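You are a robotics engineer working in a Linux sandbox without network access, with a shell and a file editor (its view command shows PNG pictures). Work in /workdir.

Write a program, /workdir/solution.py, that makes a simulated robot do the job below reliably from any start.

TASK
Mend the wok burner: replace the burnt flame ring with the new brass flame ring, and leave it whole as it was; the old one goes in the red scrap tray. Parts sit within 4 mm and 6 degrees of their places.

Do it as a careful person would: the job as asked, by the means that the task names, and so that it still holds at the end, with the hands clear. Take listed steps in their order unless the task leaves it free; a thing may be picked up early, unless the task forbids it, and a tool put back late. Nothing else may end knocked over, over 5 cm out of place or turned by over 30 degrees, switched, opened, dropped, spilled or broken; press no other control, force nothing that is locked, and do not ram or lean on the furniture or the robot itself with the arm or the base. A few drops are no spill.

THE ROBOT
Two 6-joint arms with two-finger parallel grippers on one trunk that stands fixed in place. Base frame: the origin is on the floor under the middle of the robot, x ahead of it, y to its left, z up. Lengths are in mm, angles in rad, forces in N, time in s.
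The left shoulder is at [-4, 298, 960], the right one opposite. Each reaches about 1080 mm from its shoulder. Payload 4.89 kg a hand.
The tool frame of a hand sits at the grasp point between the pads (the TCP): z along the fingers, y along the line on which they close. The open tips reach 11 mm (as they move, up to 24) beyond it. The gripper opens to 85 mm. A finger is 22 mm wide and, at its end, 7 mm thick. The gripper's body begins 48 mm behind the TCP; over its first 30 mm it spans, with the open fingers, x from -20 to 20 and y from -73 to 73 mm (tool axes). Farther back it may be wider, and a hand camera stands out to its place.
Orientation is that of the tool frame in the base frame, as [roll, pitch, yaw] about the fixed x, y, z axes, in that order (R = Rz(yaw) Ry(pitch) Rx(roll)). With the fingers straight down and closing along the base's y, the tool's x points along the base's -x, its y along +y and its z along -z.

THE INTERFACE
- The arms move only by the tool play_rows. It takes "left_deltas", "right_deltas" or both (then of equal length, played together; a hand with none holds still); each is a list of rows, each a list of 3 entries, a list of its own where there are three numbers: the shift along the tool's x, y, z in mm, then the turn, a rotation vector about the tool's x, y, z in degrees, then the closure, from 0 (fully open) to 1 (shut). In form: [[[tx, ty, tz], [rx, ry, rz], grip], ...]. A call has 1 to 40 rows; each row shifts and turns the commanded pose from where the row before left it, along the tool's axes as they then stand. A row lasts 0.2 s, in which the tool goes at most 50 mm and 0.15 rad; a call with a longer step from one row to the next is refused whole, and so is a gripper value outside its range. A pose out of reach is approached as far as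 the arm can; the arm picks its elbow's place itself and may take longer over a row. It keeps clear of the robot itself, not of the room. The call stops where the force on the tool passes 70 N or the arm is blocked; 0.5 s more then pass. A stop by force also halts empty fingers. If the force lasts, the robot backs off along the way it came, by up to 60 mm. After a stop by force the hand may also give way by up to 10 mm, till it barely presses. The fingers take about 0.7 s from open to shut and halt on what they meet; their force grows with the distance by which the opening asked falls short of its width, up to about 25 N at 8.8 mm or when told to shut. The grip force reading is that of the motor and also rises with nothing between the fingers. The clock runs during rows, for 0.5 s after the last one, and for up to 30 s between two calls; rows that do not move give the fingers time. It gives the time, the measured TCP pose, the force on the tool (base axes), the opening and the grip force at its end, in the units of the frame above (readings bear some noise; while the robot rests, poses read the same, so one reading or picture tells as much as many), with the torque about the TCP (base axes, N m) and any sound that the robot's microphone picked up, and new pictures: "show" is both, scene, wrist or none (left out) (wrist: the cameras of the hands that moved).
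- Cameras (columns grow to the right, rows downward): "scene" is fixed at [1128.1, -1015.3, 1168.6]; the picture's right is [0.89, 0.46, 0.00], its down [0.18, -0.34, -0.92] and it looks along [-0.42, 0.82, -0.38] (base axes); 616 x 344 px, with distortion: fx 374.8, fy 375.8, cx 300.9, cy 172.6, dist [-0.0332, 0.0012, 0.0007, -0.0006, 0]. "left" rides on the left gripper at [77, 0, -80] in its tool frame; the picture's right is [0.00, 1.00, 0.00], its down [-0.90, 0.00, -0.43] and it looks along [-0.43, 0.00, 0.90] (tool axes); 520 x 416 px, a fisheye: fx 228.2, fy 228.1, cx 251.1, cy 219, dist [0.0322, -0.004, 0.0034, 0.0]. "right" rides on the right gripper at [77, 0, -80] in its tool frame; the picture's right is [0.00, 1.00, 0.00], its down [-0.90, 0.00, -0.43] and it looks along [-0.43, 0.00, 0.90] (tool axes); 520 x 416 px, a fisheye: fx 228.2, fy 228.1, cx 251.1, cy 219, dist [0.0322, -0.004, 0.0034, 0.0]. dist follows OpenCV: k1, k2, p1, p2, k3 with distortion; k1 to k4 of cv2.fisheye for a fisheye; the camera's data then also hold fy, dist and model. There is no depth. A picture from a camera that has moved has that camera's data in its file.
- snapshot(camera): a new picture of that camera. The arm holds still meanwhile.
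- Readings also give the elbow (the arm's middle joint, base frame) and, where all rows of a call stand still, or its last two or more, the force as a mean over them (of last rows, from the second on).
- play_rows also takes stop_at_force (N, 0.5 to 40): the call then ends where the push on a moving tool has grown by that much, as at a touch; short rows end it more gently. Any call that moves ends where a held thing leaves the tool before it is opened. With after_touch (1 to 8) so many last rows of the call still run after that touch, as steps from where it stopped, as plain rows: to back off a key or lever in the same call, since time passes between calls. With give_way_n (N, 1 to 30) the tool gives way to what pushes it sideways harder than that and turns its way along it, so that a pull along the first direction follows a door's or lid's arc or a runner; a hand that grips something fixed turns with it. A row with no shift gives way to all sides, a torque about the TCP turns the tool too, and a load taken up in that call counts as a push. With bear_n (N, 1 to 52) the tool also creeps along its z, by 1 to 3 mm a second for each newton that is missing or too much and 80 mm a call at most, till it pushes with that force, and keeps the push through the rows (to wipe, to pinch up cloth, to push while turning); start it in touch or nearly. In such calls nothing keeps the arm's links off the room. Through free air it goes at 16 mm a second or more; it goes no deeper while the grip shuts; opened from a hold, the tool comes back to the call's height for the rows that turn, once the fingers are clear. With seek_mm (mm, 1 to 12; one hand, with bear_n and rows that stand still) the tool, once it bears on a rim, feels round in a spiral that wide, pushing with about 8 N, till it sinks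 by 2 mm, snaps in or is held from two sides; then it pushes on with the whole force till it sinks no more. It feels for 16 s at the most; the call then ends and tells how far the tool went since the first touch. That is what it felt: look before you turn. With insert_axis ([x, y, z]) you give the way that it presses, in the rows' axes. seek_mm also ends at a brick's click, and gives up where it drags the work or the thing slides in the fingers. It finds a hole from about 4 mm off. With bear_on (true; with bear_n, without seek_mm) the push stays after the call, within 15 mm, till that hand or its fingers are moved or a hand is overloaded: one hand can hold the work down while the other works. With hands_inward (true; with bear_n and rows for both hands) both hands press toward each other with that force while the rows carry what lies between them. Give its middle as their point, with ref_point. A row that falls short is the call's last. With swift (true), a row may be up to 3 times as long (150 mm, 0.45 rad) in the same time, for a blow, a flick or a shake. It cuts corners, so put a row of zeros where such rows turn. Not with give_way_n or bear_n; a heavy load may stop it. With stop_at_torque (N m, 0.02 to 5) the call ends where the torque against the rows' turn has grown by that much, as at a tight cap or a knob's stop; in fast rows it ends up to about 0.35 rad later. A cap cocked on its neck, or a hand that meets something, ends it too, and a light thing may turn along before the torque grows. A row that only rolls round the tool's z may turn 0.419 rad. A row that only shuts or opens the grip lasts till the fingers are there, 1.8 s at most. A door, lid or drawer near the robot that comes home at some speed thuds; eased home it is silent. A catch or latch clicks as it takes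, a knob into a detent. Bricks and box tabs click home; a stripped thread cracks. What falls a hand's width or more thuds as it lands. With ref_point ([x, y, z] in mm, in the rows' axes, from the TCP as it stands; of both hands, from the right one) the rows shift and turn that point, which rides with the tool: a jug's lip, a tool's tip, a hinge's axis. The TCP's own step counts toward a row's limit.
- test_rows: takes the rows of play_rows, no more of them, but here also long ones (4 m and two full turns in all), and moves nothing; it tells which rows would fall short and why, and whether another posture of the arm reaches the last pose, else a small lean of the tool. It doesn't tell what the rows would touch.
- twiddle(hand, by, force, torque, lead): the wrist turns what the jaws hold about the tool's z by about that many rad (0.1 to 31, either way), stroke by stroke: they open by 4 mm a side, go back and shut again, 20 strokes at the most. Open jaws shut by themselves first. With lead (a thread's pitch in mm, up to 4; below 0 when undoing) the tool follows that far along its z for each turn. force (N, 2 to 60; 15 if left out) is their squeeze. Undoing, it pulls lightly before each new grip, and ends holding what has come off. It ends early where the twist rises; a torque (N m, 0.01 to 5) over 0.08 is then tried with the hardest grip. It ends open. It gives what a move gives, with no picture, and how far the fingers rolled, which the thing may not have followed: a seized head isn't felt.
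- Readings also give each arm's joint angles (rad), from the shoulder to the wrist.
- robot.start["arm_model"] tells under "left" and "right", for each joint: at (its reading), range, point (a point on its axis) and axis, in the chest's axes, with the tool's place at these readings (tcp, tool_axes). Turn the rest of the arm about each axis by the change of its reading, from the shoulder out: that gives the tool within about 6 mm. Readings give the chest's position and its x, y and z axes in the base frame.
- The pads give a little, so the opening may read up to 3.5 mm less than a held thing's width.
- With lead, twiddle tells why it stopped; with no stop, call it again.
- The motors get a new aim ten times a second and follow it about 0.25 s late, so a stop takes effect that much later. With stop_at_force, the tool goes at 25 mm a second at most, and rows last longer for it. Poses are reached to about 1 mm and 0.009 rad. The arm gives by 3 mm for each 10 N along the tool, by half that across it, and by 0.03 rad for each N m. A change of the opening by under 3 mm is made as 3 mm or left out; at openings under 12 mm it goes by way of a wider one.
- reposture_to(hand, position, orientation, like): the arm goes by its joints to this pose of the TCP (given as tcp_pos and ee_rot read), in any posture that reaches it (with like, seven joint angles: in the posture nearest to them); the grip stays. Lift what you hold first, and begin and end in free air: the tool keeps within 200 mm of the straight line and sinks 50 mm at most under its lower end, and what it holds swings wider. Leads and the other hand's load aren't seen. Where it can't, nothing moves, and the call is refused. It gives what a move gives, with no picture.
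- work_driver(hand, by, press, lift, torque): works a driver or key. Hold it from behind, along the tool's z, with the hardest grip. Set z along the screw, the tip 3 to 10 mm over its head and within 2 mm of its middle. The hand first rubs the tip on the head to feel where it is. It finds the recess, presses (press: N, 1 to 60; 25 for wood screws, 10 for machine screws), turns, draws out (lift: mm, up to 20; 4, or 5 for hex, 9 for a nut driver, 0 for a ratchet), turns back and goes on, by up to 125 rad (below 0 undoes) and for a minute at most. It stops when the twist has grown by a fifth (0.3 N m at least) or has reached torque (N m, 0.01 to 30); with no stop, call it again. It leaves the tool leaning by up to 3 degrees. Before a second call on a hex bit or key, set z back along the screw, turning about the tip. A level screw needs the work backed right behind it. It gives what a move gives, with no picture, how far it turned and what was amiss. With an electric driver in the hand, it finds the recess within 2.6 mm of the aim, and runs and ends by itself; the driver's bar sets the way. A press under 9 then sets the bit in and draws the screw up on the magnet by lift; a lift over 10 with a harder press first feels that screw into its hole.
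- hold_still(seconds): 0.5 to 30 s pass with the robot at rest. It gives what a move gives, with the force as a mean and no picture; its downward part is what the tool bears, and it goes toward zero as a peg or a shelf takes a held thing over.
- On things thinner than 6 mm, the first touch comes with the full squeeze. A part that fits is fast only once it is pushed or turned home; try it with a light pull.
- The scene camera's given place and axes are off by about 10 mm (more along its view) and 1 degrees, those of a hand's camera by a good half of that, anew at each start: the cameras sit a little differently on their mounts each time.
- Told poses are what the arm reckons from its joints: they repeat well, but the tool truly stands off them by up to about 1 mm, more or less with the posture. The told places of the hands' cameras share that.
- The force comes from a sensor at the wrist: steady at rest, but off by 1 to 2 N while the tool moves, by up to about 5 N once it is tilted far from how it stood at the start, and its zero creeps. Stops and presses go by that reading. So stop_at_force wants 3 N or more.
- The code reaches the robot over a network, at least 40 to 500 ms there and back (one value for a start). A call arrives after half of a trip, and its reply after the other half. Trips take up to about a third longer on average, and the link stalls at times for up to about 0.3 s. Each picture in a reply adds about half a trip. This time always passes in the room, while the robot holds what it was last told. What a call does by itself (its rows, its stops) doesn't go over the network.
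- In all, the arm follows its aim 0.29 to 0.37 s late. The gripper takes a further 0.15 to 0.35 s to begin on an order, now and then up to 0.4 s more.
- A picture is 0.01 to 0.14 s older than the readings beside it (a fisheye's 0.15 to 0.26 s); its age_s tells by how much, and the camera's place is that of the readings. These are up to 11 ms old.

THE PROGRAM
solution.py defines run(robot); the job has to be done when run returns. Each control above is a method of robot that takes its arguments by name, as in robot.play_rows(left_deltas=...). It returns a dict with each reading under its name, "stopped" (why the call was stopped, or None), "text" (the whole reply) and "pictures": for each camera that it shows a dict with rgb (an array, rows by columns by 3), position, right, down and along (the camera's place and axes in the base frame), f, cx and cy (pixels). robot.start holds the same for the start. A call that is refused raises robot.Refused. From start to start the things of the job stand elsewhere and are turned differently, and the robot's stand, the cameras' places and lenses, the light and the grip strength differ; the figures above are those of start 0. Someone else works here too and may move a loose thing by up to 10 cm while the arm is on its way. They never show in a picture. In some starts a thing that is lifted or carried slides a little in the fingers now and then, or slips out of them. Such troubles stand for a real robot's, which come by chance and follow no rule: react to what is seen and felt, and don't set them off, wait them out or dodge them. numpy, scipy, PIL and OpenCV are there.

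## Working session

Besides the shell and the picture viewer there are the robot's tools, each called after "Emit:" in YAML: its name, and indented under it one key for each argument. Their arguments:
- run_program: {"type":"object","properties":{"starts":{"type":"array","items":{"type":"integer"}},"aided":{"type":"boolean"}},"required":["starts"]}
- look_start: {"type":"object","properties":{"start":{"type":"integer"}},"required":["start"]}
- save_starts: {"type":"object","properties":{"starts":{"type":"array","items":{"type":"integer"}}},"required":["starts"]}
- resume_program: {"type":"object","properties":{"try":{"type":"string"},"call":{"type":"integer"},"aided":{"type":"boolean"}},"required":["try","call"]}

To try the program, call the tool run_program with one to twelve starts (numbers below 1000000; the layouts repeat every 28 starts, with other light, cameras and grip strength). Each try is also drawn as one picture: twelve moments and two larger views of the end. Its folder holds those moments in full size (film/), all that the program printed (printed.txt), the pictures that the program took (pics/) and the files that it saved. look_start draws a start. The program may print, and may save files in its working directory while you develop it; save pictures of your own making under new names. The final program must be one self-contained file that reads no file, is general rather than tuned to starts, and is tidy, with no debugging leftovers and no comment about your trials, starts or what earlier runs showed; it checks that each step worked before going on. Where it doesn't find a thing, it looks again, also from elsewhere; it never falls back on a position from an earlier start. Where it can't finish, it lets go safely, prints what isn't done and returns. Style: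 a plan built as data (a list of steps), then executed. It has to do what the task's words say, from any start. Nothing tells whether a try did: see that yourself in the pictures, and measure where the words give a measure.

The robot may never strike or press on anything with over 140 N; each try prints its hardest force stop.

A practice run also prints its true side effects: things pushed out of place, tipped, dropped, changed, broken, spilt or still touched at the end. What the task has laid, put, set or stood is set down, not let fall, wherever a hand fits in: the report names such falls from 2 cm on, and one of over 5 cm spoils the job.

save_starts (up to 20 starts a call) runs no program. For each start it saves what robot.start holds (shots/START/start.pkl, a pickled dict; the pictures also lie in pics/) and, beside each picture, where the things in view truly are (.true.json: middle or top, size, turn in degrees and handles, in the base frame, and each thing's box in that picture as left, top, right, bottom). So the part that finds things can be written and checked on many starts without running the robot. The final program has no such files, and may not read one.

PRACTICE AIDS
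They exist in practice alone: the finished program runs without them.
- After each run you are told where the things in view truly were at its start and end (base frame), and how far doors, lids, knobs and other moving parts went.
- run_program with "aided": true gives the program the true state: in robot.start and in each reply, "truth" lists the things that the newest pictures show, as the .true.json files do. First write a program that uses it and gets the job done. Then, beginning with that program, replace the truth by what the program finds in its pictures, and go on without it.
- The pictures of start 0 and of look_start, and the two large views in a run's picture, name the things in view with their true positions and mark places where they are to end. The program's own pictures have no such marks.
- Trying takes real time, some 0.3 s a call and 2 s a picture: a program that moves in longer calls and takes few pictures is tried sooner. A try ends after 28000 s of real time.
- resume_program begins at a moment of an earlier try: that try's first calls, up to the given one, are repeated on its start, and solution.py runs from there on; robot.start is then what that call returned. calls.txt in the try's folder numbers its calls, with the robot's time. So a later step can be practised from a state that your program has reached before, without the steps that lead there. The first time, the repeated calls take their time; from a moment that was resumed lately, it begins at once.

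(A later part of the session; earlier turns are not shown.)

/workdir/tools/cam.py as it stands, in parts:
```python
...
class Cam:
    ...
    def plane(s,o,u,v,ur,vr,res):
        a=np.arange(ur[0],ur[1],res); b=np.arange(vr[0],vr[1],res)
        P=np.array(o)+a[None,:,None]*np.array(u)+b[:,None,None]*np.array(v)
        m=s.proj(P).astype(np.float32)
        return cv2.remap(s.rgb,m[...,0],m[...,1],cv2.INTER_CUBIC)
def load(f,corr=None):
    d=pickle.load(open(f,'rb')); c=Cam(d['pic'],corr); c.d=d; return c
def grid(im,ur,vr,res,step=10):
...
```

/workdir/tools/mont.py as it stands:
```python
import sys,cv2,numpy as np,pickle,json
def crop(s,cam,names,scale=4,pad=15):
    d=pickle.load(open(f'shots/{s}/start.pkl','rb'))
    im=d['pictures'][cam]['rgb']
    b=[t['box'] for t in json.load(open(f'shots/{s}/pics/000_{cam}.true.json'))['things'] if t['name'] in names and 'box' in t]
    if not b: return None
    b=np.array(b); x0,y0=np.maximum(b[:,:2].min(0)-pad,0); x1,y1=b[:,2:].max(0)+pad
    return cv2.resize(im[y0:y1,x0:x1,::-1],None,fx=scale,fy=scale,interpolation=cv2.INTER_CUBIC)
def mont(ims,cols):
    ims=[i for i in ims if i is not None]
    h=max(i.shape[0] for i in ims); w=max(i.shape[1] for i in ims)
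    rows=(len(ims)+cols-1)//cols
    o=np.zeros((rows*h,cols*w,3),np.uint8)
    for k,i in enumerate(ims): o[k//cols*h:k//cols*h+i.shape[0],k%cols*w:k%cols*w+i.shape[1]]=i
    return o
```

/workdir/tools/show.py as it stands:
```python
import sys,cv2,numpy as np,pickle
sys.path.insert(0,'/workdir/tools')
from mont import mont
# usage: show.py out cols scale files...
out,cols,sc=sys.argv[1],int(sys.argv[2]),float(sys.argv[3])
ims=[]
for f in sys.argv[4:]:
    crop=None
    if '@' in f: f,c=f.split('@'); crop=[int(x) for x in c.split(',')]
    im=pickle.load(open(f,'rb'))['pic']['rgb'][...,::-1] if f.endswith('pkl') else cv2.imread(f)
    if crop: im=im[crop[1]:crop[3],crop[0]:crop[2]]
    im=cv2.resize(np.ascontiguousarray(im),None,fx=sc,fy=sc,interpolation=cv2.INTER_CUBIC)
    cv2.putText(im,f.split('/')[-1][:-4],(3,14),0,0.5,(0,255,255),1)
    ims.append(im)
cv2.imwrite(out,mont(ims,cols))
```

View /workdir/tmp/a.png

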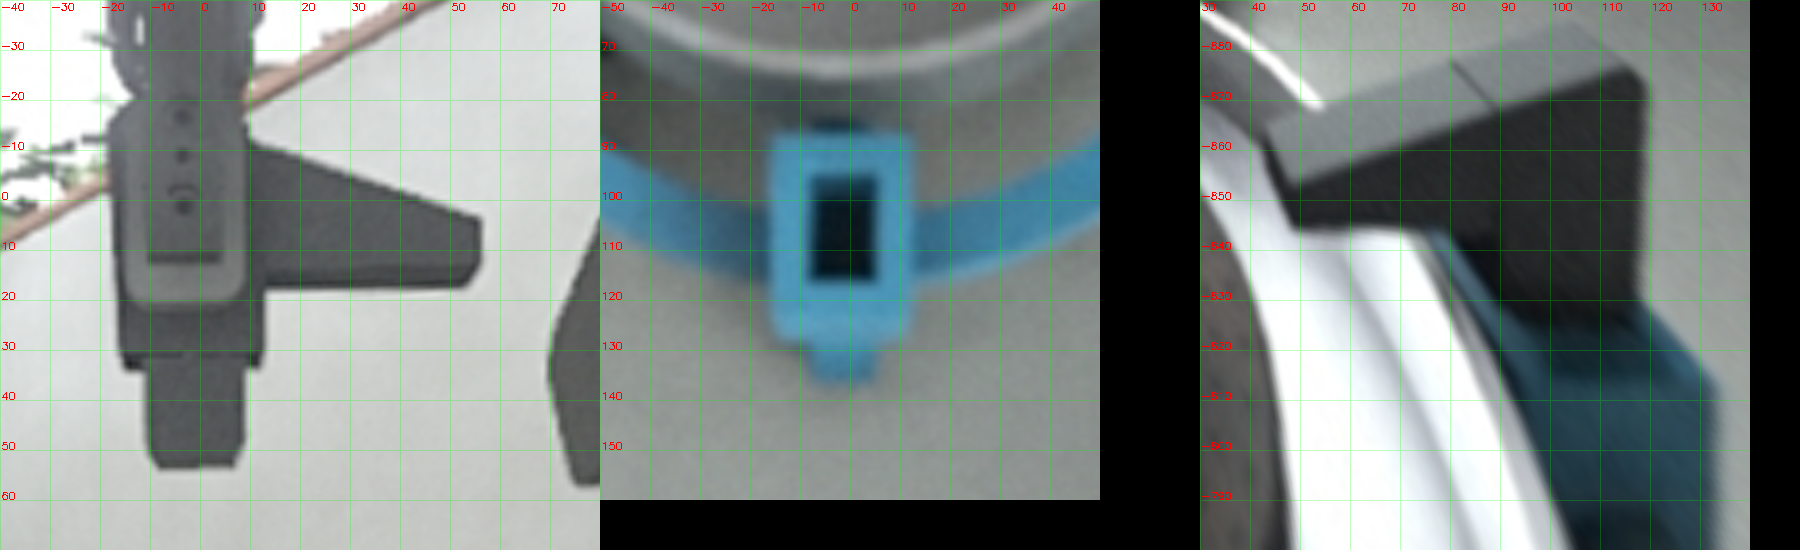

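Emit:
run_program:
  starts: [0]

```text
start 0: the program ran to its end; ended at 66 s after 48 calls; force stops 0; side effects: none; picture: runs/006_start0/film.png
truly, at the start (base frame, mm): wok burner frame middle [836.0, -240.0, 782.0], turned -60.0 degrees; wind shield middle [844.0, -236.0, 821.0], turned -60.0 degrees; brass flame ring middle [568.0, -92.0, 751.0], turned 34.0 degrees; burner cap middle [844.0, -236.0, 826.0], turned -60.0 degrees; pan support middle [917.0, -194.0, 840.0], turned 30.0 degrees; pan support middle [771.0, -193.0, 840.0], turned 150.0 degrees; pan support middle [843.0, -321.0, 840.0], turned -90.0 degrees; burnt flame ring middle [844.0, -236.0, 811.0], turned -60.0 degrees; red scrap tray top [1030.0, -440.0, 744.0], turned -41.0 degrees; slotted block middle [700.0, 7.0, 753.0], turned -45.0 degrees
truly, at the end (base frame, mm): wok burner frame middle [836.0, -240.0, 782.0], turned -60.0 degrees; wind shield middle [844.0, -236.0, 821.0], turned -60.0 degrees; brass flame ring middle [568.0, -92.0, 751.0], turned 34.0 degrees; burner cap middle [844.0, -236.0, 826.0], turned -60.0 degrees; pan support middle [917.0, -194.0, 840.0], turned 30.0 degrees; pan support middle [771.0, -193.0, 840.0], turned 150.0 degrees; pan support middle [843.0, -321.0, 840.0], turned -90.0 degrees; burnt flame ring middle [844.0, -236.0, 811.0], turned -60.0 degrees; red scrap tray top [1030.0, -440.0, 744.0], turned -41.0 degrees; slotted block middle [700.0, 7.0, 753.0], turned -45.0 degrees; red scrap tray middle [1030.0, -440.0, 751.0], turned -41.0 degrees
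0.0, 3.142] F [0.1, -0.1, -0.6] [0.01, 0.02, -0.02] w 85.3 0.0 None
down+rest 41.1 [750.8, -299.8, 889.8] [-3.142, 0.0, 3.142] F [0.0, -0.2, 0.2] [0.04, -0.01, 0.01] w 85.3 0.2 None
up+rest 43.1 [750.2, -300.1, 949.6] [-3.142, 0.0, 3.142] F [0.1, -0.1, -0.4] [0.02, 0.02, -0.01] w 85.3 0.2 None
out 44.5 [660.3, -209.6, 949.2] [-3.14, 0.004, 3.142] F [0.2, -0.1, -0.3] [0.03, 0.03, -0.01] w 85.3 0.0 None
still 45.8 [660.7, -210.0, 949.1] [-3.141, 0.0, 3.142] F [0.3, -0.6, 0.1] [0.09, 0.04, 0.0] w 85.3 0.1 None
in 47.2 [750.4, -300.3, 949.2] [3.14, -0.004, -3.142] F [-0.3, 0.4, -0.4] [-0.06, -0.05, 0.01] w 85.3 0.1 None
still 48.4 [750.2, -300.0, 949.2] [3.141, 0.0, -3.141] F [-0.6, 0.1, -0.3] [-0.02, -0.08, -0.01] w 85.3 0.0 None
out 50.0 [660.0, -209.9, 950.0] [-3.14, 0.002, -3.141] F [0.5, -0.1, -0.2] [0.02, 0.08, 0.0] w 85.3 0.0 None
still 51.2 [660.3, -210.3, 949.8] [3.141, 0.0, -3.141] F [0.3, 0.0, 0.0] [0.01, 0.05, 0.0] w 85.3 0.1 None
in 52.7 [750.3, -300.4, 950.0] [3.14, -0.002, -3.141] F [-0.4, 0.0, -0.4] [0.0, -0.05, -0.01] w 85.3 0.1 None
still 53.9 [750.1, -300.2, 949.8] [3.141, 0.0, -3.141] F [0.0, 0.2, -0.2] [-0.03, 0.02, -0.01] w 85.3 0.1 None
out 55.3 [659.7, -209.8, 949.9] [-3.14, 0.003, -3.141] F [0.2, -0.1, -0.3] [0.04, 0.02, 0.0] w 85.3 0.1 None
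still 56.5 [660.1, -210.3, 949.6] [-3.142, 0.0, -3.141] F [0.0, -0.2, 0.0] [0.03, -0.01, -0.01] w 85.3 0.1 None
in 58.0 [750.5, -300.1, 949.6] [3.14, -0.003, -3.141] F [-0.5, 0.4, 0.0] [-0.06, -0.07, 0.0] w 85.3 0.0 None
still 59.2 [750.4, -300.4, 949.6] [3.142, 0.0, 3.142] F [-0.1, 0.0, -0.4] [0.0, -0.02, 0.0] w 85.3 0.2 None
turn 60.6 [750.4, -300.4, 949.6] [-3.14, 0.0, 2.091] F [-0.1, 0.1, 0.0] [-0.01, 0.0, -0.01] w 85.3 0.1 None
back 62.0 [750.4, -300.4, 949.6] [-3.141, 0.0, -3.138] F [0.0, -0.2, -0.5] [0.03, 0.0, 0.0] w 85.3 0.0 None
turn 63.5 [750.3, -300.4, 949.6] [-3.14, 0.0, 2.087] F [0.3, 0.4, -0.1] [-0.05, 0.06, -0.01] w 85.3 0.0 None
back 64.9 [750.3, -300.3, 949.5] [-3.142, 0.0, -3.14] F [0.1, 0.2, -0.2] [-0.02, 0.02, -0.01] w 85.3 0.0 None
{'stopped': None, 'text': 'right hand would fall short: row 1 (row 1: joint 3 at its end (1 is at the shoulder); short by 204.0 mm and 0.0 rad; no clear posture reaches the last pose from here)', 'right hand would fall short': 'row 1 (row 1: joint 3 at its end (1 is at the shoulder); short by 204.0 mm and 0.0 rad; no clear posture reaches the last pose from here)', 'pictures': {}}
{'stopped': None, 'text': 'taken', 'taken': ''}
['Refused', 'start']
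```

```bash
cd /workdir; head -32 runs/006_start0/printed.txt | cut -c1-90; python3 -c "
import pickle
for s in range(0,28,3):
    d=pickle.load(open(f'shots/{s}/start.pkl','rb'))
    print(s,[(c,p['f'],p['fy'],p['cx'],p['cy'],p['dist'][:3]) for c,p in d['pictures'].items()])
    import numpy as np
    from scipy.spatial.transform import Rotation as Rot
    for h in ('left','right'):
        R=Rot.from_euler('xyz',d[h+'_ee_rot']).as_matrix(); p=d['pictures'][h]
        print('   ',np.round(R.T@(p['position']-d[h+'_tcp_pos']),1),np.round(R.T@p['along'],3),np.round(R.T@p['right'],3), d['chest position'])
"
```

```text
first 3.2 [749.9, -300.1, 950.2] [-3.142, 0.0, 3.142] F [-0.4, -0.5, -0.4] [0.07, -0.05, 0
zero 5.1 [749.9, -300.1, 950.2] [-3.142, 0.0, 3.142] F [-0.3, -0.4, -0.4] [0.06, -0.04, -0
zero 6.1 [749.9, -300.1, 950.2] [-3.142, 0.0, 3.142] F [-0.4, -0.6, -0.2] [0.08, -0.05, -0
zero 7.2 [749.9, -300.1, 950.2] [-3.142, 0.0, 3.142] F [-0.4, -0.6, 0.0] [0.09, -0.06, -0.
+0.3y 8.2 [750.9, -299.9, 949.2] [-3.142, 0.0, 3.142] F [-0.4, -0.6, -0.1] [0.08, -0.05, 0
+0.3y 9.2 [750.9, -299.9, 949.1] [-3.142, 0.0, 3.142] F [-0.5, -0.4, -0.4] [0.05, -0.07, 0
+0.3y 10.2 [750.5, -298.8, 949.4] [-3.142, 0.0, 3.142] F [-0.2, -0.3, -0.2] [0.04, -0.03, 
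+0.3y 11.2 [750.5, -298.7, 949.4] [-3.142, 0.0, 3.142] F [-0.2, -0.2, -0.1] [0.04, -0.03, 
+0.3y 12.3 [750.5, -298.7, 949.4] [-3.142, 0.0, 3.142] F [-0.3, -0.5, 0.0] [0.08, -0.04, 0
+0.3y 13.3 [750.5, -298.7, 949.4] [-3.142, 0.0, 3.142] F [-0.3, -0.4, 0.1] [0.06, -0.05, 0
-0.3y 14.3 [750.5, -298.7, 949.4] [-3.142, 0.0, 3.142] F [-0.2, -0.4, -0.4] [0.05, -0.03, 
-0.3y 15.3 [750.5, -298.7, 949.4] [-3.142, 0.0, 3.142] F [-0.1, -0.3, -0.1] [0.04, -0.02, 
-0.3y 16.4 [750.5, -298.7, 949.4] [-3.142, 0.0, 3.142] F [-0.3, -0.4, -0.2] [0.05, -0.04, 
-0.3y 17.4 [750.5, -298.7, 949.4] [-3.142, 0.0, 3.142] F [-0.3, -0.5, -0.1] [0.07, -0.03, 
-0.3y 18.4 [750.7, -300.0, 949.3] [-3.142, 0.0, 3.142] F [0.0, -0.4, -0.4] [0.06, -0.01, 0
-0.3y 19.5 [750.7, -300.0, 949.3] [-3.142, 0.0, 3.142] F [-0.3, -0.3, -0.3] [0.04, -0.04, 
down 20.9 [750.4, -299.8, 889.4] [-3.142, 0.0, 3.142] F [-0.3, -0.4, 0.1] [0.06, -0.04, 0.
up 22.3 [749.8, -300.2, 949.6] [-3.142, 0.0, 3.142] F [-0.3, 0.2, -0.5] [-0.03, -0.03, -0.
down 23.8 [750.2, -299.8, 889.6] [-3.142, 0.0, 3.142] F [-0.1, -0.7, 0.2] [0.11, -0.02, 0.
up 25.2 [750.2, -300.0, 949.8] [-3.142, 0.0, 3.142] F [0.5, -0.3, -0.5] [0.04, 0.08, -0.01
down 26.6 [750.8, -299.9, 889.7] [-3.142, 0.0, 3.142] F [0.6, 0.1, 0.2] [0.01, 0.09, 0.0] 
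up 28.1 [750.4, -300.1, 949.7] [-3.142, 0.0, 3.142] F [-0.2, 0.3, -0.2] [-0.05, -0.03, -0.
down 29.5 [750.8, -299.8, 889.8] [-3.142, 0.0, 3.142] F [-0.1, -0.1, -0.2] [0.03, -0.01, 0
up 30.9 [750.2, -299.9, 949.5] [-3.142, 0.0, 3.142] F [-0.1, -0.3, -0.3] [0.04, -0.01, -0.
down+rest 33.0 [750.6, -300.0, 889.8] [-3.142, 0.0, 3.142] F [-0.1, -0.1, 0.5] [0.02, -0.0
up+rest 35.0 [750.2, -300.1, 949.5] [-3.142, 0.0, 3.142] F [0.2, -0.3, -0.5] [0.06, 0.03, 
down+rest 37.0 [750.8, -299.9, 889.9] [-3.142, 0.0, 3.142] F [0.1, -0.6, 0.7] [0.09, 0.01,
up+rest 39.1 [750.3, -299.7, 949.8] [-3.142, 0.0, 3.142] F [0.1, -0.1, -0.6] [0.01, 0.02, 
down+rest 41.1 [750.8, -299.8, 889.8] [-3.142, 0.0, 3.142] F [0.0, -0.2, 0.2] [0.04, -0.01
up+rest 43.1 [750.2, -300.1, 949.6] [-3.142, 0.0, 3.142] F [0.1, -0.1, -0.4] [0.02, 0.02, 
out 44.5 [660.3, -209.6, 949.2] [-3.14, 0.004, 3.142] F [0.2, -0.1, -0.3] [0.03, 0.03, -0.
still 45.8 [660.7, -210.0, 949.1] [-3.141, 0.0, 3.142] F [0.3, -0.6, 0.1] [0.09, 0.04, 0.0
0 [('scene', 374.8, 375.8, 300.9, 172.6, array([-0.0332,  0.0012,  0.0007])), ('right', 228.2, 228.1, 251.1, 219.0, array([ 0.0322, -0.004 ,  0.0034])), ('left', 228.2, 228.1, 251.1, 219.0, array([ 0.0322, -0.004 ,  0.0034]))]
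    [ 77.1  -0.7 -79.8] [-0.43   0.     0.903] [-0.001  1.    -0.   ] [0.0, 0.1, 960.1]
    [ 76.7  -0.1 -80.5] [-0.43  -0.001  0.903] [0.    1.    0.001] [0.0, 0.1, 960.1]
3 [('scene', 459.7, 461.0, 300.9, 172.6, array([-0.0332,  0.0012,  0.0007])), ('right', 228.2, 228.1, 251.1, 219.0, array([ 0.0322, -0.004 ,  0.0034])), ('left', 228.2, 228.1, 251.1, 219.0, array([ 0.0322, -0.004 ,  0.0034]))]
    [ 77.2   0.8 -79.4] [-0.43  -0.001  0.903] [-0.     1.     0.001] [0.1, 0.1, 960.1]
    [ 77.5   0.1 -80.3] [-0.43  -0.001  0.903] [-0.001  1.     0.   ] [0.1, 0.1, 960.1]
6 [('scene', 459.7, 461.0, 300.9, 172.6, array([-0.0332,  0.0012,  0.0007])), ('right', 228.2, 228.1, 251.1, 219.0, array([ 0.0322, -0.004 ,  0.0034])), ('left', 228.2, 228.1, 251.1, 219.0, array([ 0.0322, -0.004 ,  0.0034]))]
    [ 76.9  -0.7 -79.7] [-0.43  -0.001  0.903] [-0.001  1.     0.   ] [0.1, -0.1, 960.0]
    [ 76.6   0.1 -80.2] [-0.43  -0.002  0.903] [-0.001  1.     0.001] [0.1, -0.1, 960.0]
9 [('scene', 414.3, 415.4, 300.9, 172.6, array([-0.0332,  0.0012,  0.0007])), ('right', 228.2, 228.1, 251.1, 219.0, array([ 0.0322, -0.004 ,  0.0034])), ('left', 228.2, 228.1, 251.1, 219.0, array([ 0.0322, -0.004 ,  0.0034]))]
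    [ 77.4  -0.5 -79.6] [-0.431  0.001  0.902] [ 0.     1.    -0.001] [-0.0, -0.0, 959.9]
    [ 77.3  -0.5 -80. ] [-0.431  0.002  0.902] [-0.001  1.    -0.003] [-0.0, -0.0, 959.9]
12 [('scene', 454.1, 455.4, 300.9, 172.6, array([-0.0332,  0.0012,  0.0007])), ('right', 228.2, 228.1, 251.1, 219.0, array([ 0.0322, -0.004 ,  0.0034])), ('left', 228.2, 228.1, 251.1, 219.0, array([ 0.0322, -0.004 ,  0.0034]))]
    [ 77.   -0.6 -79.7] [-0.43   0.001  0.903] [ 0.001  1.    -0.   ] [0.0, -0.1, 959.8]
    [ 76.9  -0.1 -80.1] [-0.431 -0.     0.902] [0.001 1.    0.001] [0.0, -0.1, 959.8]
15 [('scene', 459.7, 461.0, 300.9, 172.6, array([-0.0332,  0.0012,  0.0007])), ('right', 228.2, 228.1, 251.1, 219.0, array([ 0.0322, -0.004 ,  0.0034])), ('left', 228.2, 228.1, 251.1, 219.0, array([ 0.0322, -0.004 ,  0.0034]))]
    [ 76.4  -0.4 -79.8] [-0.43   0.001  0.903] [ 0.     1.    -0.001] [0.0, 0.0, 960.0]
    [ 76.4  -0.1 -80.1] [-0.431  0.001  0.902] [-0.001  1.    -0.002] [0.0, 0.0, 960.0]
18 [('scene', 459.7, 461.0, 300.9, 172.6, array([-0.0332,  0.0012,  0.0007])), ('right', 228.2, 228.1, 251.1, 219.0, array([ 0.0322, -0.004 ,  0.0034])), ('left', 228.2, 228.1, 251.1, 219.0, array([ 0.0322, -0.004 ,  0.0034]))]
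    [ 77.2   0.4 -79.8] [-0.428  0.     0.904] [-0.001  1.    -0.   ] [-0.0, -0.1, 960.0]
    [ 77.    0.2 -80.2] [-0.428  0.001  0.904] [-0.003  1.    -0.002] [-0.0, -0.1, 960.0]
21 [('scene', 427.9, 429.0, 300.9, 172.6, array([-0.0332,  0.0012,  0.0007])), ('right', 228.2, 228.1, 251.1, 219.0, array([ 0.0322, -0.004 ,  0.0034])), ('left', 228.2, 228.1, 251.1, 219.0, array([ 0.0322, -0.004 ,  0.0034]))]
    [ 76.9   0.5 -79.8] [-0.431 -0.001  0.903] [-0.001  1.     0.001] [-0.1, 0.2, 960.0]
    [ 77.2   0.2 -80.5] [-0.431 -0.002  0.903] [-0.     1.     0.002] [-0.1, 0.2, 960.0]
24 [('scene', 390.0, 391.1, 300.9, 172.6, array([-0.0332,  0.0012,  0.0007])), ('right', 228.2, 228.1, 251.1, 219.0, array([ 0.0322, -0.004 ,  0.0034])), ('left', 228.2, 228.1, 251.1, 219.0, array([ 0.0322, -0.004 ,  0.0034]))]
    [ 77.5  -0.5 -79.6] [-0.43   0.001  0.903] [0.002 1.    0.   ] [0.2, -0.1, 960.1]
    [ 77.   -0.7 -80.1] [-0.431  0.     0.902] [0.002 1.    0.001] [0.2, -0.1, 960.1]
27 [('scene', 390.1, 391.2, 300.9, 172.6, array([-0.0332,  0.0012,  0.0007])), ('right', 228.2, 228.1, 251.1, 219.0, array([ 0.0322, -0.004 ,  0.0034])), ('left', 228.2, 228.1, 251.1, 219.0, array([ 0.0322, -0.004 ,  0.0034]))]
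    [ 76.4   0.2 -79.6] [-0.429 -0.001  0.903] [-0.     1.     0.001] [-0.1, 0.1, 960.1]
    [ 76.5   0.2 -80.3] [-0.429 -0.002  0.903] [0.    1.    0.002] [-0.1, 0.1, 960.1]
```

```bash
cd /workdir; python3 -c "
import pickle,glob
import numpy as np
from scipy.spatial.transform import Rotation as Rot
for f in sorted(glob.glob('runs/00[45]*/*.pkl')):
    d=pickle.load(open(f,'rb')); r=d['r']; p=d['pic']; h='left' if 'side' in f else 'right'
    R=Rot.from_euler('xyz',r[h+'_ee_rot']).as_matrix()
    print(f,np.round(R.T@(p['position']-r[h+'_tcp_pos']),1),np.round(R.T@p['along'],4),np.round(R.T@p['right'],4),p['position'],r[h+'_tcp_pos'],p['age_s'])
"
```

```text
runs/004_start0/block.pkl [ 76.6  -0.3 -80.1] [-0.4283  0.0013  0.9036] [ 1.4e-03  1.0e+00 -7.0e-04] [676.9 -15.7 926.7] [731.8, 38.0, 846.8] 0.203
runs/004_start0/leaf.pkl [ 76.8  -0.5 -80.2] [-0.43    0.      0.9029] [7.e-04 1.e+00 3.e-04] [ 768.3 -121.1 1086.3] [846.2, -42.9, 1074.4] 0.205
runs/004_start0/ring1.pkl [ 77.1  -0.3 -79.7] [-0.4313 -0.0013  0.9022] [4.0e-04 1.0e+00 1.7e-03] [539.1 -92.2 898.3] [615.9, -91.7, 818.3] 0.206
runs/004_start0/ring2.pkl [ 76.3  -0.1 -80.2] [-0.4307  0.0014  0.9024] [ 0.0011  1.     -0.001 ] [472.7 -93.7 864.9] [578.0, -93.3, 830.7] 0.204
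runs/004_start0/top1.pkl [ 76.9  -0.9 -79.6] [-0.4316 -0.001   0.902 ] [-0.      1.      0.0012] [ 794.3 -236.3 1074.7] [871.0, -235.3, 994.9] 0.204
runs/004_start0/top2.pkl [ 76.6  -0.2 -79.9] [-0.4311 -0.0011  0.9023] [-1.0e-04  1.0e+00  1.3e-03] [ 809.7 -236.7  995.8] [886.1, -236.4, 915.7] 0.174
runs/004_start0/top3.pkl [ 76.3  -0.5 -80. ] [-4.302e-01  3.000e-04  9.028e-01] [1.7e-03 1.0e+00 4.0e-04] [ 756.  -283.9  968.4] [844.9, -235.1, 924.4] 0.198
runs/004_start0/top4.pkl [ 76.6  -0.3 -79.8] [-4.284e-01  3.000e-04  9.035e-01] [-3.0000e-04  1.0001e+00 -5.0000e-04] [ 690.2 -321.   934. ] [787.1, -267.7, 933.9] 0.201
runs/004_start0/top5.pkl [ 76.1   0.2 -79.7] [-4.304e-01 -4.000e-04  9.026e-01] [6.e-04 1.e+00 8.e-04] [ 789.5 -151.5  967.4] [844.3, -236.8, 924.1] 0.186
runs/004_start0/tray.pkl [ 76.6   0.1 -80.4] [-4.302e-01 -2.000e-04  9.028e-01] [1.e-03 1.e+00 8.e-04] [ 892.6 -377.1 1126.8] [988.2, -360.1, 1072.9] 0.204
runs/005_start0/blk1.pkl [ 77.   -0.2 -80.9] [-0.4292 -0.0011  0.9033] [8.0e-04 1.0e+00 1.5e-03] [ 664.9  -29.  1022.2] [719.2, 25.5, 941.2] 0.196
runs/005_start0/s_above.pkl [ 77.3   0.1 -79.8] [-0.4304 -0.0018  0.9026] [-0.0014  1.      0.0014] [ 844.  -418.4 1019.7] [843.8, -340.9, 940.1] 0.192
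runs/005_start0/s_at.pkl [ 77.1  -0.1 -80.7] [-4.291e-01 -6.000e-04  9.032e-01] [3.e-04 1.e+00 9.e-04] [ 844.9 -418.5  938.7] [845.0, -341.6, 857.8] 0.176
runs/005_start0/s_grip.pkl [ 76.9   0.1 -80.3] [-4.289e-01 -2.000e-04  9.033e-01] [-2.e-04  1.e+00  2.e-04] [ 844.  -418.6  938.2] [844.1, -341.9, 857.7] 0.202
runs/005_start0/s_lift.pkl [ 77.3  -0.4 -80.3] [-4.305e-01 -4.000e-04  9.026e-01] [-0.e+00  1.e+00  5.e-04] [ 845.4 -417.5  970.8] [845.2, -340.6, 890.1] 0.2
runs/005_start0/s_lift2.pkl [ 77.3  -0.5 -80.5] [-0.4295  0.      0.9031] [1.4e-03 1.0e+00 6.0e-04] [ 843.6 -418.6 1030.4] [843.0, -341.1, 950.1] 0.206
runs/005_start0/s_side.pkl [ 77.1  -0.4 -79.7] [-0.4318  0.0032  0.902 ] [ 8.e-04  1.e+00 -3.e-03] [560.3 136.9 867.5] [560.6, 30.7, 899.3] 0.2
runs/005_start0/s_side2.pkl [ 77.   -0.6 -79.4] [-0.4322  0.0044  0.9017] [ 0.0021  1.     -0.0037] [560.1 136.6 867.4] [560.6, 30.7, 899.3] 0.227
runs/005_start0/s_side3.pkl [ 77.   -0.6 -79.3] [-0.4322  0.0043  0.9017] [ 0.002   1.     -0.0038] [560.1 136.5 867.4] [560.6, 30.7, 899.3] 0.22
runs/005_start0/sock1.pkl [ 76.8  -0.1 -80.1] [-0.4298  0.001   0.9029] [ 1.4e-03  1.0e+00 -4.0e-04] [ 843.9 -393.9 1071. ] [844.3, -317.4, 990.6] 0.198
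```

```bash
cd /workdir; cat > tools/base.py <<'E'
import numpy as np, cv2, pickle, json
from scipy.spatial.transform import Rotation as Rot
def U(a): return np.array([np.cos(a),np.sin(a),0])
Z=np.array([0,0,1.])
def pose_of(r,h):
    return np.array(r[h+'_tcp_pos'],float), Rot.from_euler('xyz',r[h+'_ee_rot']).as_matrix()
def down(yaw,pitch=0.0,roll=0.0):
    R=Rot.from_euler('z',yaw).as_matrix()@Rot.from_euler('y',-pitch).as_matrix()@Rot.from_euler('x',roll).as_matrix()
    return R@np.diag([-1.,1,-1])
CR=np.array([[0,1,0],[-0.9028,0,-0.4301],[-0.4301,0,0.9028]]).T
def campose(p):
    R=np.array([p['right'],p['down'],p['along']],float).T@CR.T
    u,_,vt=np.linalg.svd(R); R=u@vt
    return p['position']-R@np.array([77,0,-80.]),R
class Arm:
    def __init__(s,robot,h):
        s.robot=robot; s.h=h; s.r=robot.start; s.g=1-s.r[h+'_width']/85.3 if s.r[h+'_finger_force']<10 else 1.0
        s.g=min(1,max(0,s.g))
        s.p,s.R=campose(robot.snapshot(camera=h)['pictures'][h])
    def pose(s): return pose_of(s.r,s.h)
    def rows(s,way,step=45,turn=0.14):
        p,R=s.p,s.R; out=[]; g=s.g
        for q,Q in way:
            q=np.array(q,float); Q=R if Q is None else Q
            rv=Rot.from_matrix(R.T@Q).as_rotvec()
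            n=max(1,int(np.ceil(max(np.linalg.norm(q-p)/step,np.linalg.norm(rv)/turn))))
            d=(q-p)/n; dR=Rot.from_rotvec(rv/n).as_matrix()
            for i in range(n):
                out.append([(R.T@d).tolist(),np.degrees(rv/n).tolist(),g]); R=R@dR
            p=q
        s.p,s.R=p,R
        return out
    def play(s,rows,**k):
        for i in range(0,len(rows),40):
            s.r=s.robot.play_rows(**{s.h+'_deltas':rows[i:i+40]},**k)
            if s.r['stopped'] or 'out of reach' in s.r['text'] or 'bear_n' in k:
                s.p,s.R=s.pose(); break
        return s.r
    def go(s,*way,step=45,**k):
        return s.play(s.rows(way,step),**k)
    def grip(s,g,**k):
        s.g=g; return s.play([[[0,0,0],[0,0,0],g]],**k)
    def open(s,w): return s.grip(1-w/85)
    def snap(s,name=None,cam=None):
        r=s.robot.snapshot(camera=cam or s.h)
        p=r['pictures'][cam or s.h]
        if name: pickle.dump(dict(pic=p,r={k:v for k,v in s.r.items() if k!='pictures'},truth=r.get('truth'),cmd=(s.p,s.R)),open(name+'.pkl','wb'))
        return p
    def st(s,n):
        r=s.r; h=s.h
        print(n,r['time_s'],r[h+'_tcp_pos'],'e',np.round(r[h+'_tcp_pos']-s.p,1),'F',r[h+'_contact_force'],r[h+'_ft_torque'],'w',r[h+'_width'],r[h+'_finger_force'],r['stopped'] or '', [l for l in r['text'].split('\n') if not l.startswith(('left_','right_','chest','time','right joints','left joints'))] or '')
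    def over(s,p,R,z=950):
        z=max(s.p[2],p[2],z)
        s.go(([*s.p[:2],z],None),([*p[:2],z],R),(p,R))
    def view(s,name,target,dist,yaw,pitch):
        R=down(yaw,pitch)
        along=R@np.array([-0.43,0,0.90]); dn=R@np.array([-0.9,0,-0.43])
        d=along*np.cos(0.25)-dn*np.sin(0.25)
        cam=np.array(target)-d*dist
        s.over(cam-R@np.array([77,0,-80.]),R)
        s.r=s.robot.hold_still(seconds=0.5)
        s.snap(name)
E
cat tools/base.py > solution.py; cat >> solution.py <<'E'
def run(robot):
    A=Arm(robot,'right'); L=Arm(robot,'left')
    L.go(([470,330,1110],None))
    B=np.array([843.7,-236.2,0.]); K=np.array([700,7.3,0.])
    A.view('ov1',[700,-100,740],520,0,0)
    A.view('ov2',[750,-300,740],520,0,0.2)
    for k,(deg,hd,pit,slot) in enumerate([(-90,90,0,-60),(150,-30,0,0),(30,30,0.4,60)]):
        a=np.radians(deg); R=down(np.radians(hd),pit); P=B+U(a)*106
        A.g=0.55
        A.over(P+Z*920,R); A.st('above')
        A.go((P+Z*858,R),step=20); A.st('at')
        A.grip(1.0); A.st('grip'); A.snap(f's{k}_grip')
        A.go((P+Z*890,R),step=8); A.st('lift')
        A.go((P+Z*950,R),step=20); A.snap(f's{k}_lift')
        S=K+U(-np.pi/4)*slot; R=down(np.pi/4,pit)
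        A.over(S+Z*830,R); A.st('over slot'); A.snap(f's{k}_slot')
        A.go((S+Z*797,R),step=5,stop_at_force=8); A.st('in')
        A.open(35); A.st('open')
        A.go((S+Z*880,R),step=20); A.snap(f's{k}_left')
    A.view('b_nosup',B+Z*820,200,0,0)
    A.view('b_nosup2',B+Z*820,200,0.5,0.6)
    A.g=0.15
    A.over(B+Z*900,down(0)); A.go((B+Z*843,None),step=10,stop_at_force=8); A.st('cap at');A.snap('cap_at')
    A.grip(1); A.st('cap grip'); A.snap('cap_grip')
    A.go((B+Z*900,None),step=10); A.st('cap lift'); A.snap('cap_lift')
    P=np.array([560,-60,900.])
    A.over(P,down(0))
    R2=down(-np.pi/2,1.1)
    L.go(([560,200,1000],R2),([560,40,900],R2)); L.r=robot.hold_still(seconds=0.5)
    L.snap('cap_side')
    L.go(([560,200,1000],R2),([470,330,1110],down(0)))
E
```

```text
(no output)
```

Emit:
run_program:
  starts: [0]
  aided: true

```text
start 0: the program ran to its end; ended at 104 s after 66 calls; force stops 0; side effects: burner cap is still touched; picture: runs/007_start0/film.png
truly, at the start (base frame, mm): wok burner frame middle [836.0, -240.0, 782.0], turned -60.0 degrees; wind shield middle [844.0, -236.0, 821.0], turned -60.0 degrees; brass flame ring middle [568.0, -92.0, 751.0], turned 34.0 degrees; burner cap middle [844.0, -236.0, 826.0], turned -60.0 degrees; pan support middle [917.0, -194.0, 840.0], turned 30.0 degrees; pan support middle [771.0, -193.0, 840.0], turned 150.0 degrees; pan support middle [843.0, -321.0, 840.0], turned -90.0 degrees; burnt flame ring middle [844.0, -236.0, 811.0], turned -60.0 degrees; red scrap tray top [1030.0, -440.0, 744.0], turned -41.0 degrees; slotted block middle [700.0, 7.0, 753.0], turned -45.0 degrees
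truly, at the end (base frame, mm): wok burner frame middle [836.0, -240.0, 782.0], turned -60.0 degrees; wind shield middle [844.0, -236.0, 821.0], turned -60.0 degrees; brass flame ring middle [568.0, -92.0, 751.0], turned 34.0 degrees; burner cap middle [560.0, -60.0, 884.0], turned -58.0 degrees; pan support middle [712.0, -86.0, 759.0], turned -34.0 degrees; pan support middle [715.0, 21.0, 782.0], turned -134.0 degrees; pan support middle [714.0, 81.0, 758.0], turned -62.0 degrees; burnt flame ring middle [844.0, -236.0, 811.0], turned -60.0 degrees; red scrap tray top [1030.0, -440.0, 744.0], turned -41.0 degrees; slotted block middle [701.0, 8.0, 753.0], turned -45.0 degrees
2 [657.9, 49.4, 819.9] e [0.  0.1 0.1] F [-0.7, 0.3, 0.1] [0.0, -0.07, 0.01] w 35.6 0.4  
above 36.6 [752.1, -183.2, 919.7] e [ 0.2  0.  -0.3] F [0.2, -0.3, 0.2] [0.04, 0.02, 0.01] w 38.3 0.1  
at 38.2 [752.2, -182.7, 857.6] e [ 0.3  0.5 -0.4] F [-0.1, 0.0, 0.0] [0.01, -0.02, 0.01] w 38.3 0.0  
grip 39.9 [752.2, -182.7, 857.8] e [ 0.3  0.5 -0.2] F [-0.4, 0.0, 0.4] [-0.02, -0.04, 0.0] w 11.9 25.2  
lift 41.8 [751.9, -182.9, 889.9] e [-0.   0.3 -0.1] F [0.0, -0.1, -2.9] [0.02, 0.02, -0.01] w 11.9 24.6  
over slot 47.2 [700.2, 8.0, 830.3] e [0.2 0.7 0.3] F [0.3, -0.1, -2.3] [0.0, 0.05, 0.01] w 11.9 25.5  
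in 49.3 [699.7, 7.2, 818.7] e [0. 0. 0.] F [0.3, -0.1, -2.4] [0.0, 0.06, 0.0] w 11.9 24.5 stopped in row 5 (right hand): the force on the tool changed by as much as was asked; the commanded pose now lies on the row's line, as far along as the tool got ["stopped in row 5 (right hand): the force on the tool changed by as much as was asked; the commanded pose now lies on the row's line, as far along as the tool got"]
open 50.7 [699.7, 7.2, 819.2] e [0.  0.  0.5] F [0.0, 0.1, -0.4] [-0.02, 0.0, 0.0] w 35.6 0.0  
above 55.5 [936.7, -181.3, 921.5] e [1.2 1.9 1.5] F [-0.7, 0.0, 0.6] [-0.04, -0.09, -0.01] w 38.3 0.0  
at 57.1 [936.9, -181.3, 858.9] e [1.4 1.9 0.9] F [-0.7, -0.4, -0.2] [0.04, -0.13, -0.01] w 38.3 0.1  
grip 58.8 [937.2, -182.1, 859.0] e [1.7 1.1 1. ] F [0.9, -2.8, 0.1] [-0.07, -0.08, -0.02] w 11.9 25.1  
lift 60.7 [936.7, -180.8, 890.4] e [1.2 2.4 0.4] F [-0.7, -0.2, -2.5] [0.02, -0.17, -0.04] w 11.9 24.6  
over slot 65.3 [743.0, -33.7, 829.9] e [ 0.6  1.4 -0.1] F [-0.2, 0.3, -1.7] [-0.06, -0.06, -0.03] w 11.9 24.6  
in 67.3 [743.0, -34.0, 821.6] e [0. 0. 0.] F [-0.1, 0.1, -0.6] [0.06, -0.13, -0.03] w 11.9 25.1 stopped in row 5 (right hand): the force on the tool changed by as much as was asked; the commanded pose now lies on the row's line, as far along as the tool got ["stopped in row 5 (right hand): the force on the tool changed by as much as was asked; the commanded pose now lies on the row's line, as far along as the tool got"]
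open 68.7 [742.9, -34.0, 821.7] e [-0.1  0.   0.1] F [-0.2, 0.1, 0.5] [-0.04, -0.1, -0.04] w 35.6 0.4  
cap at 84.6 [843.2, -237.0, 842.2] e [-0.5 -0.8 -0.8] F [-0.2, 0.2, 0.4] [-0.03, -0.02, 0.0] w 72.4 0.0  
cap grip 87.1 [843.2, -237.0, 842.8] e [-0.5 -0.8 -0.2] F [0.4, -0.9, 2.2] [0.04, 0.0, 0.0] w 51.6 24.6  
cap lift 89.5 [843.3, -237.8, 899.4] e [-0.4 -1.6 -0.6] F [0.3, 0.0, -1.6] [0.01, 0.04, -0.02] w 51.6 25.0
```

```bash
cd /workdir; cat > tmp/m1.py <<'E'
import sys; sys.path.insert(0,'tools')
from cam import *; from mont import mont
ims=[]
a=-np.pi/4; u=[np.cos(a),np.sin(a),0]; v=[np.sin(a),-np.cos(a),0]
for f in ['runs/004_start0/block.pkl','runs/005_start0/blk1.pkl']:
    c=load(f)
    ur,vr=(-110,110),(-50,50)
    ims.append(grid(c.plane([700,7,767],u,v,ur,vr,0.25),ur,vr,0.25))
for f in ['runs/007_start0/ov1.pkl','runs/007_start0/ov2.pkl']:
    c=load(f)
    ur,vr=(-400,900),(-500,400)
    ims.append(grid(c.plane([700,7,740],u,v,ur,vr,1.5),ur,vr,1.5,100))
cv2.imwrite('tmp/a.png',mont(ims,2))
E
python3 tmp/m1.py;  R=runs/007_start0; python3 tools/show.py tmp/b.png 3 1.2 $R/{s0_slot,s2_slot,b_nosup,b_nosup2,cap_lift,cap_side}.pkl
```

```text
(no output)
```

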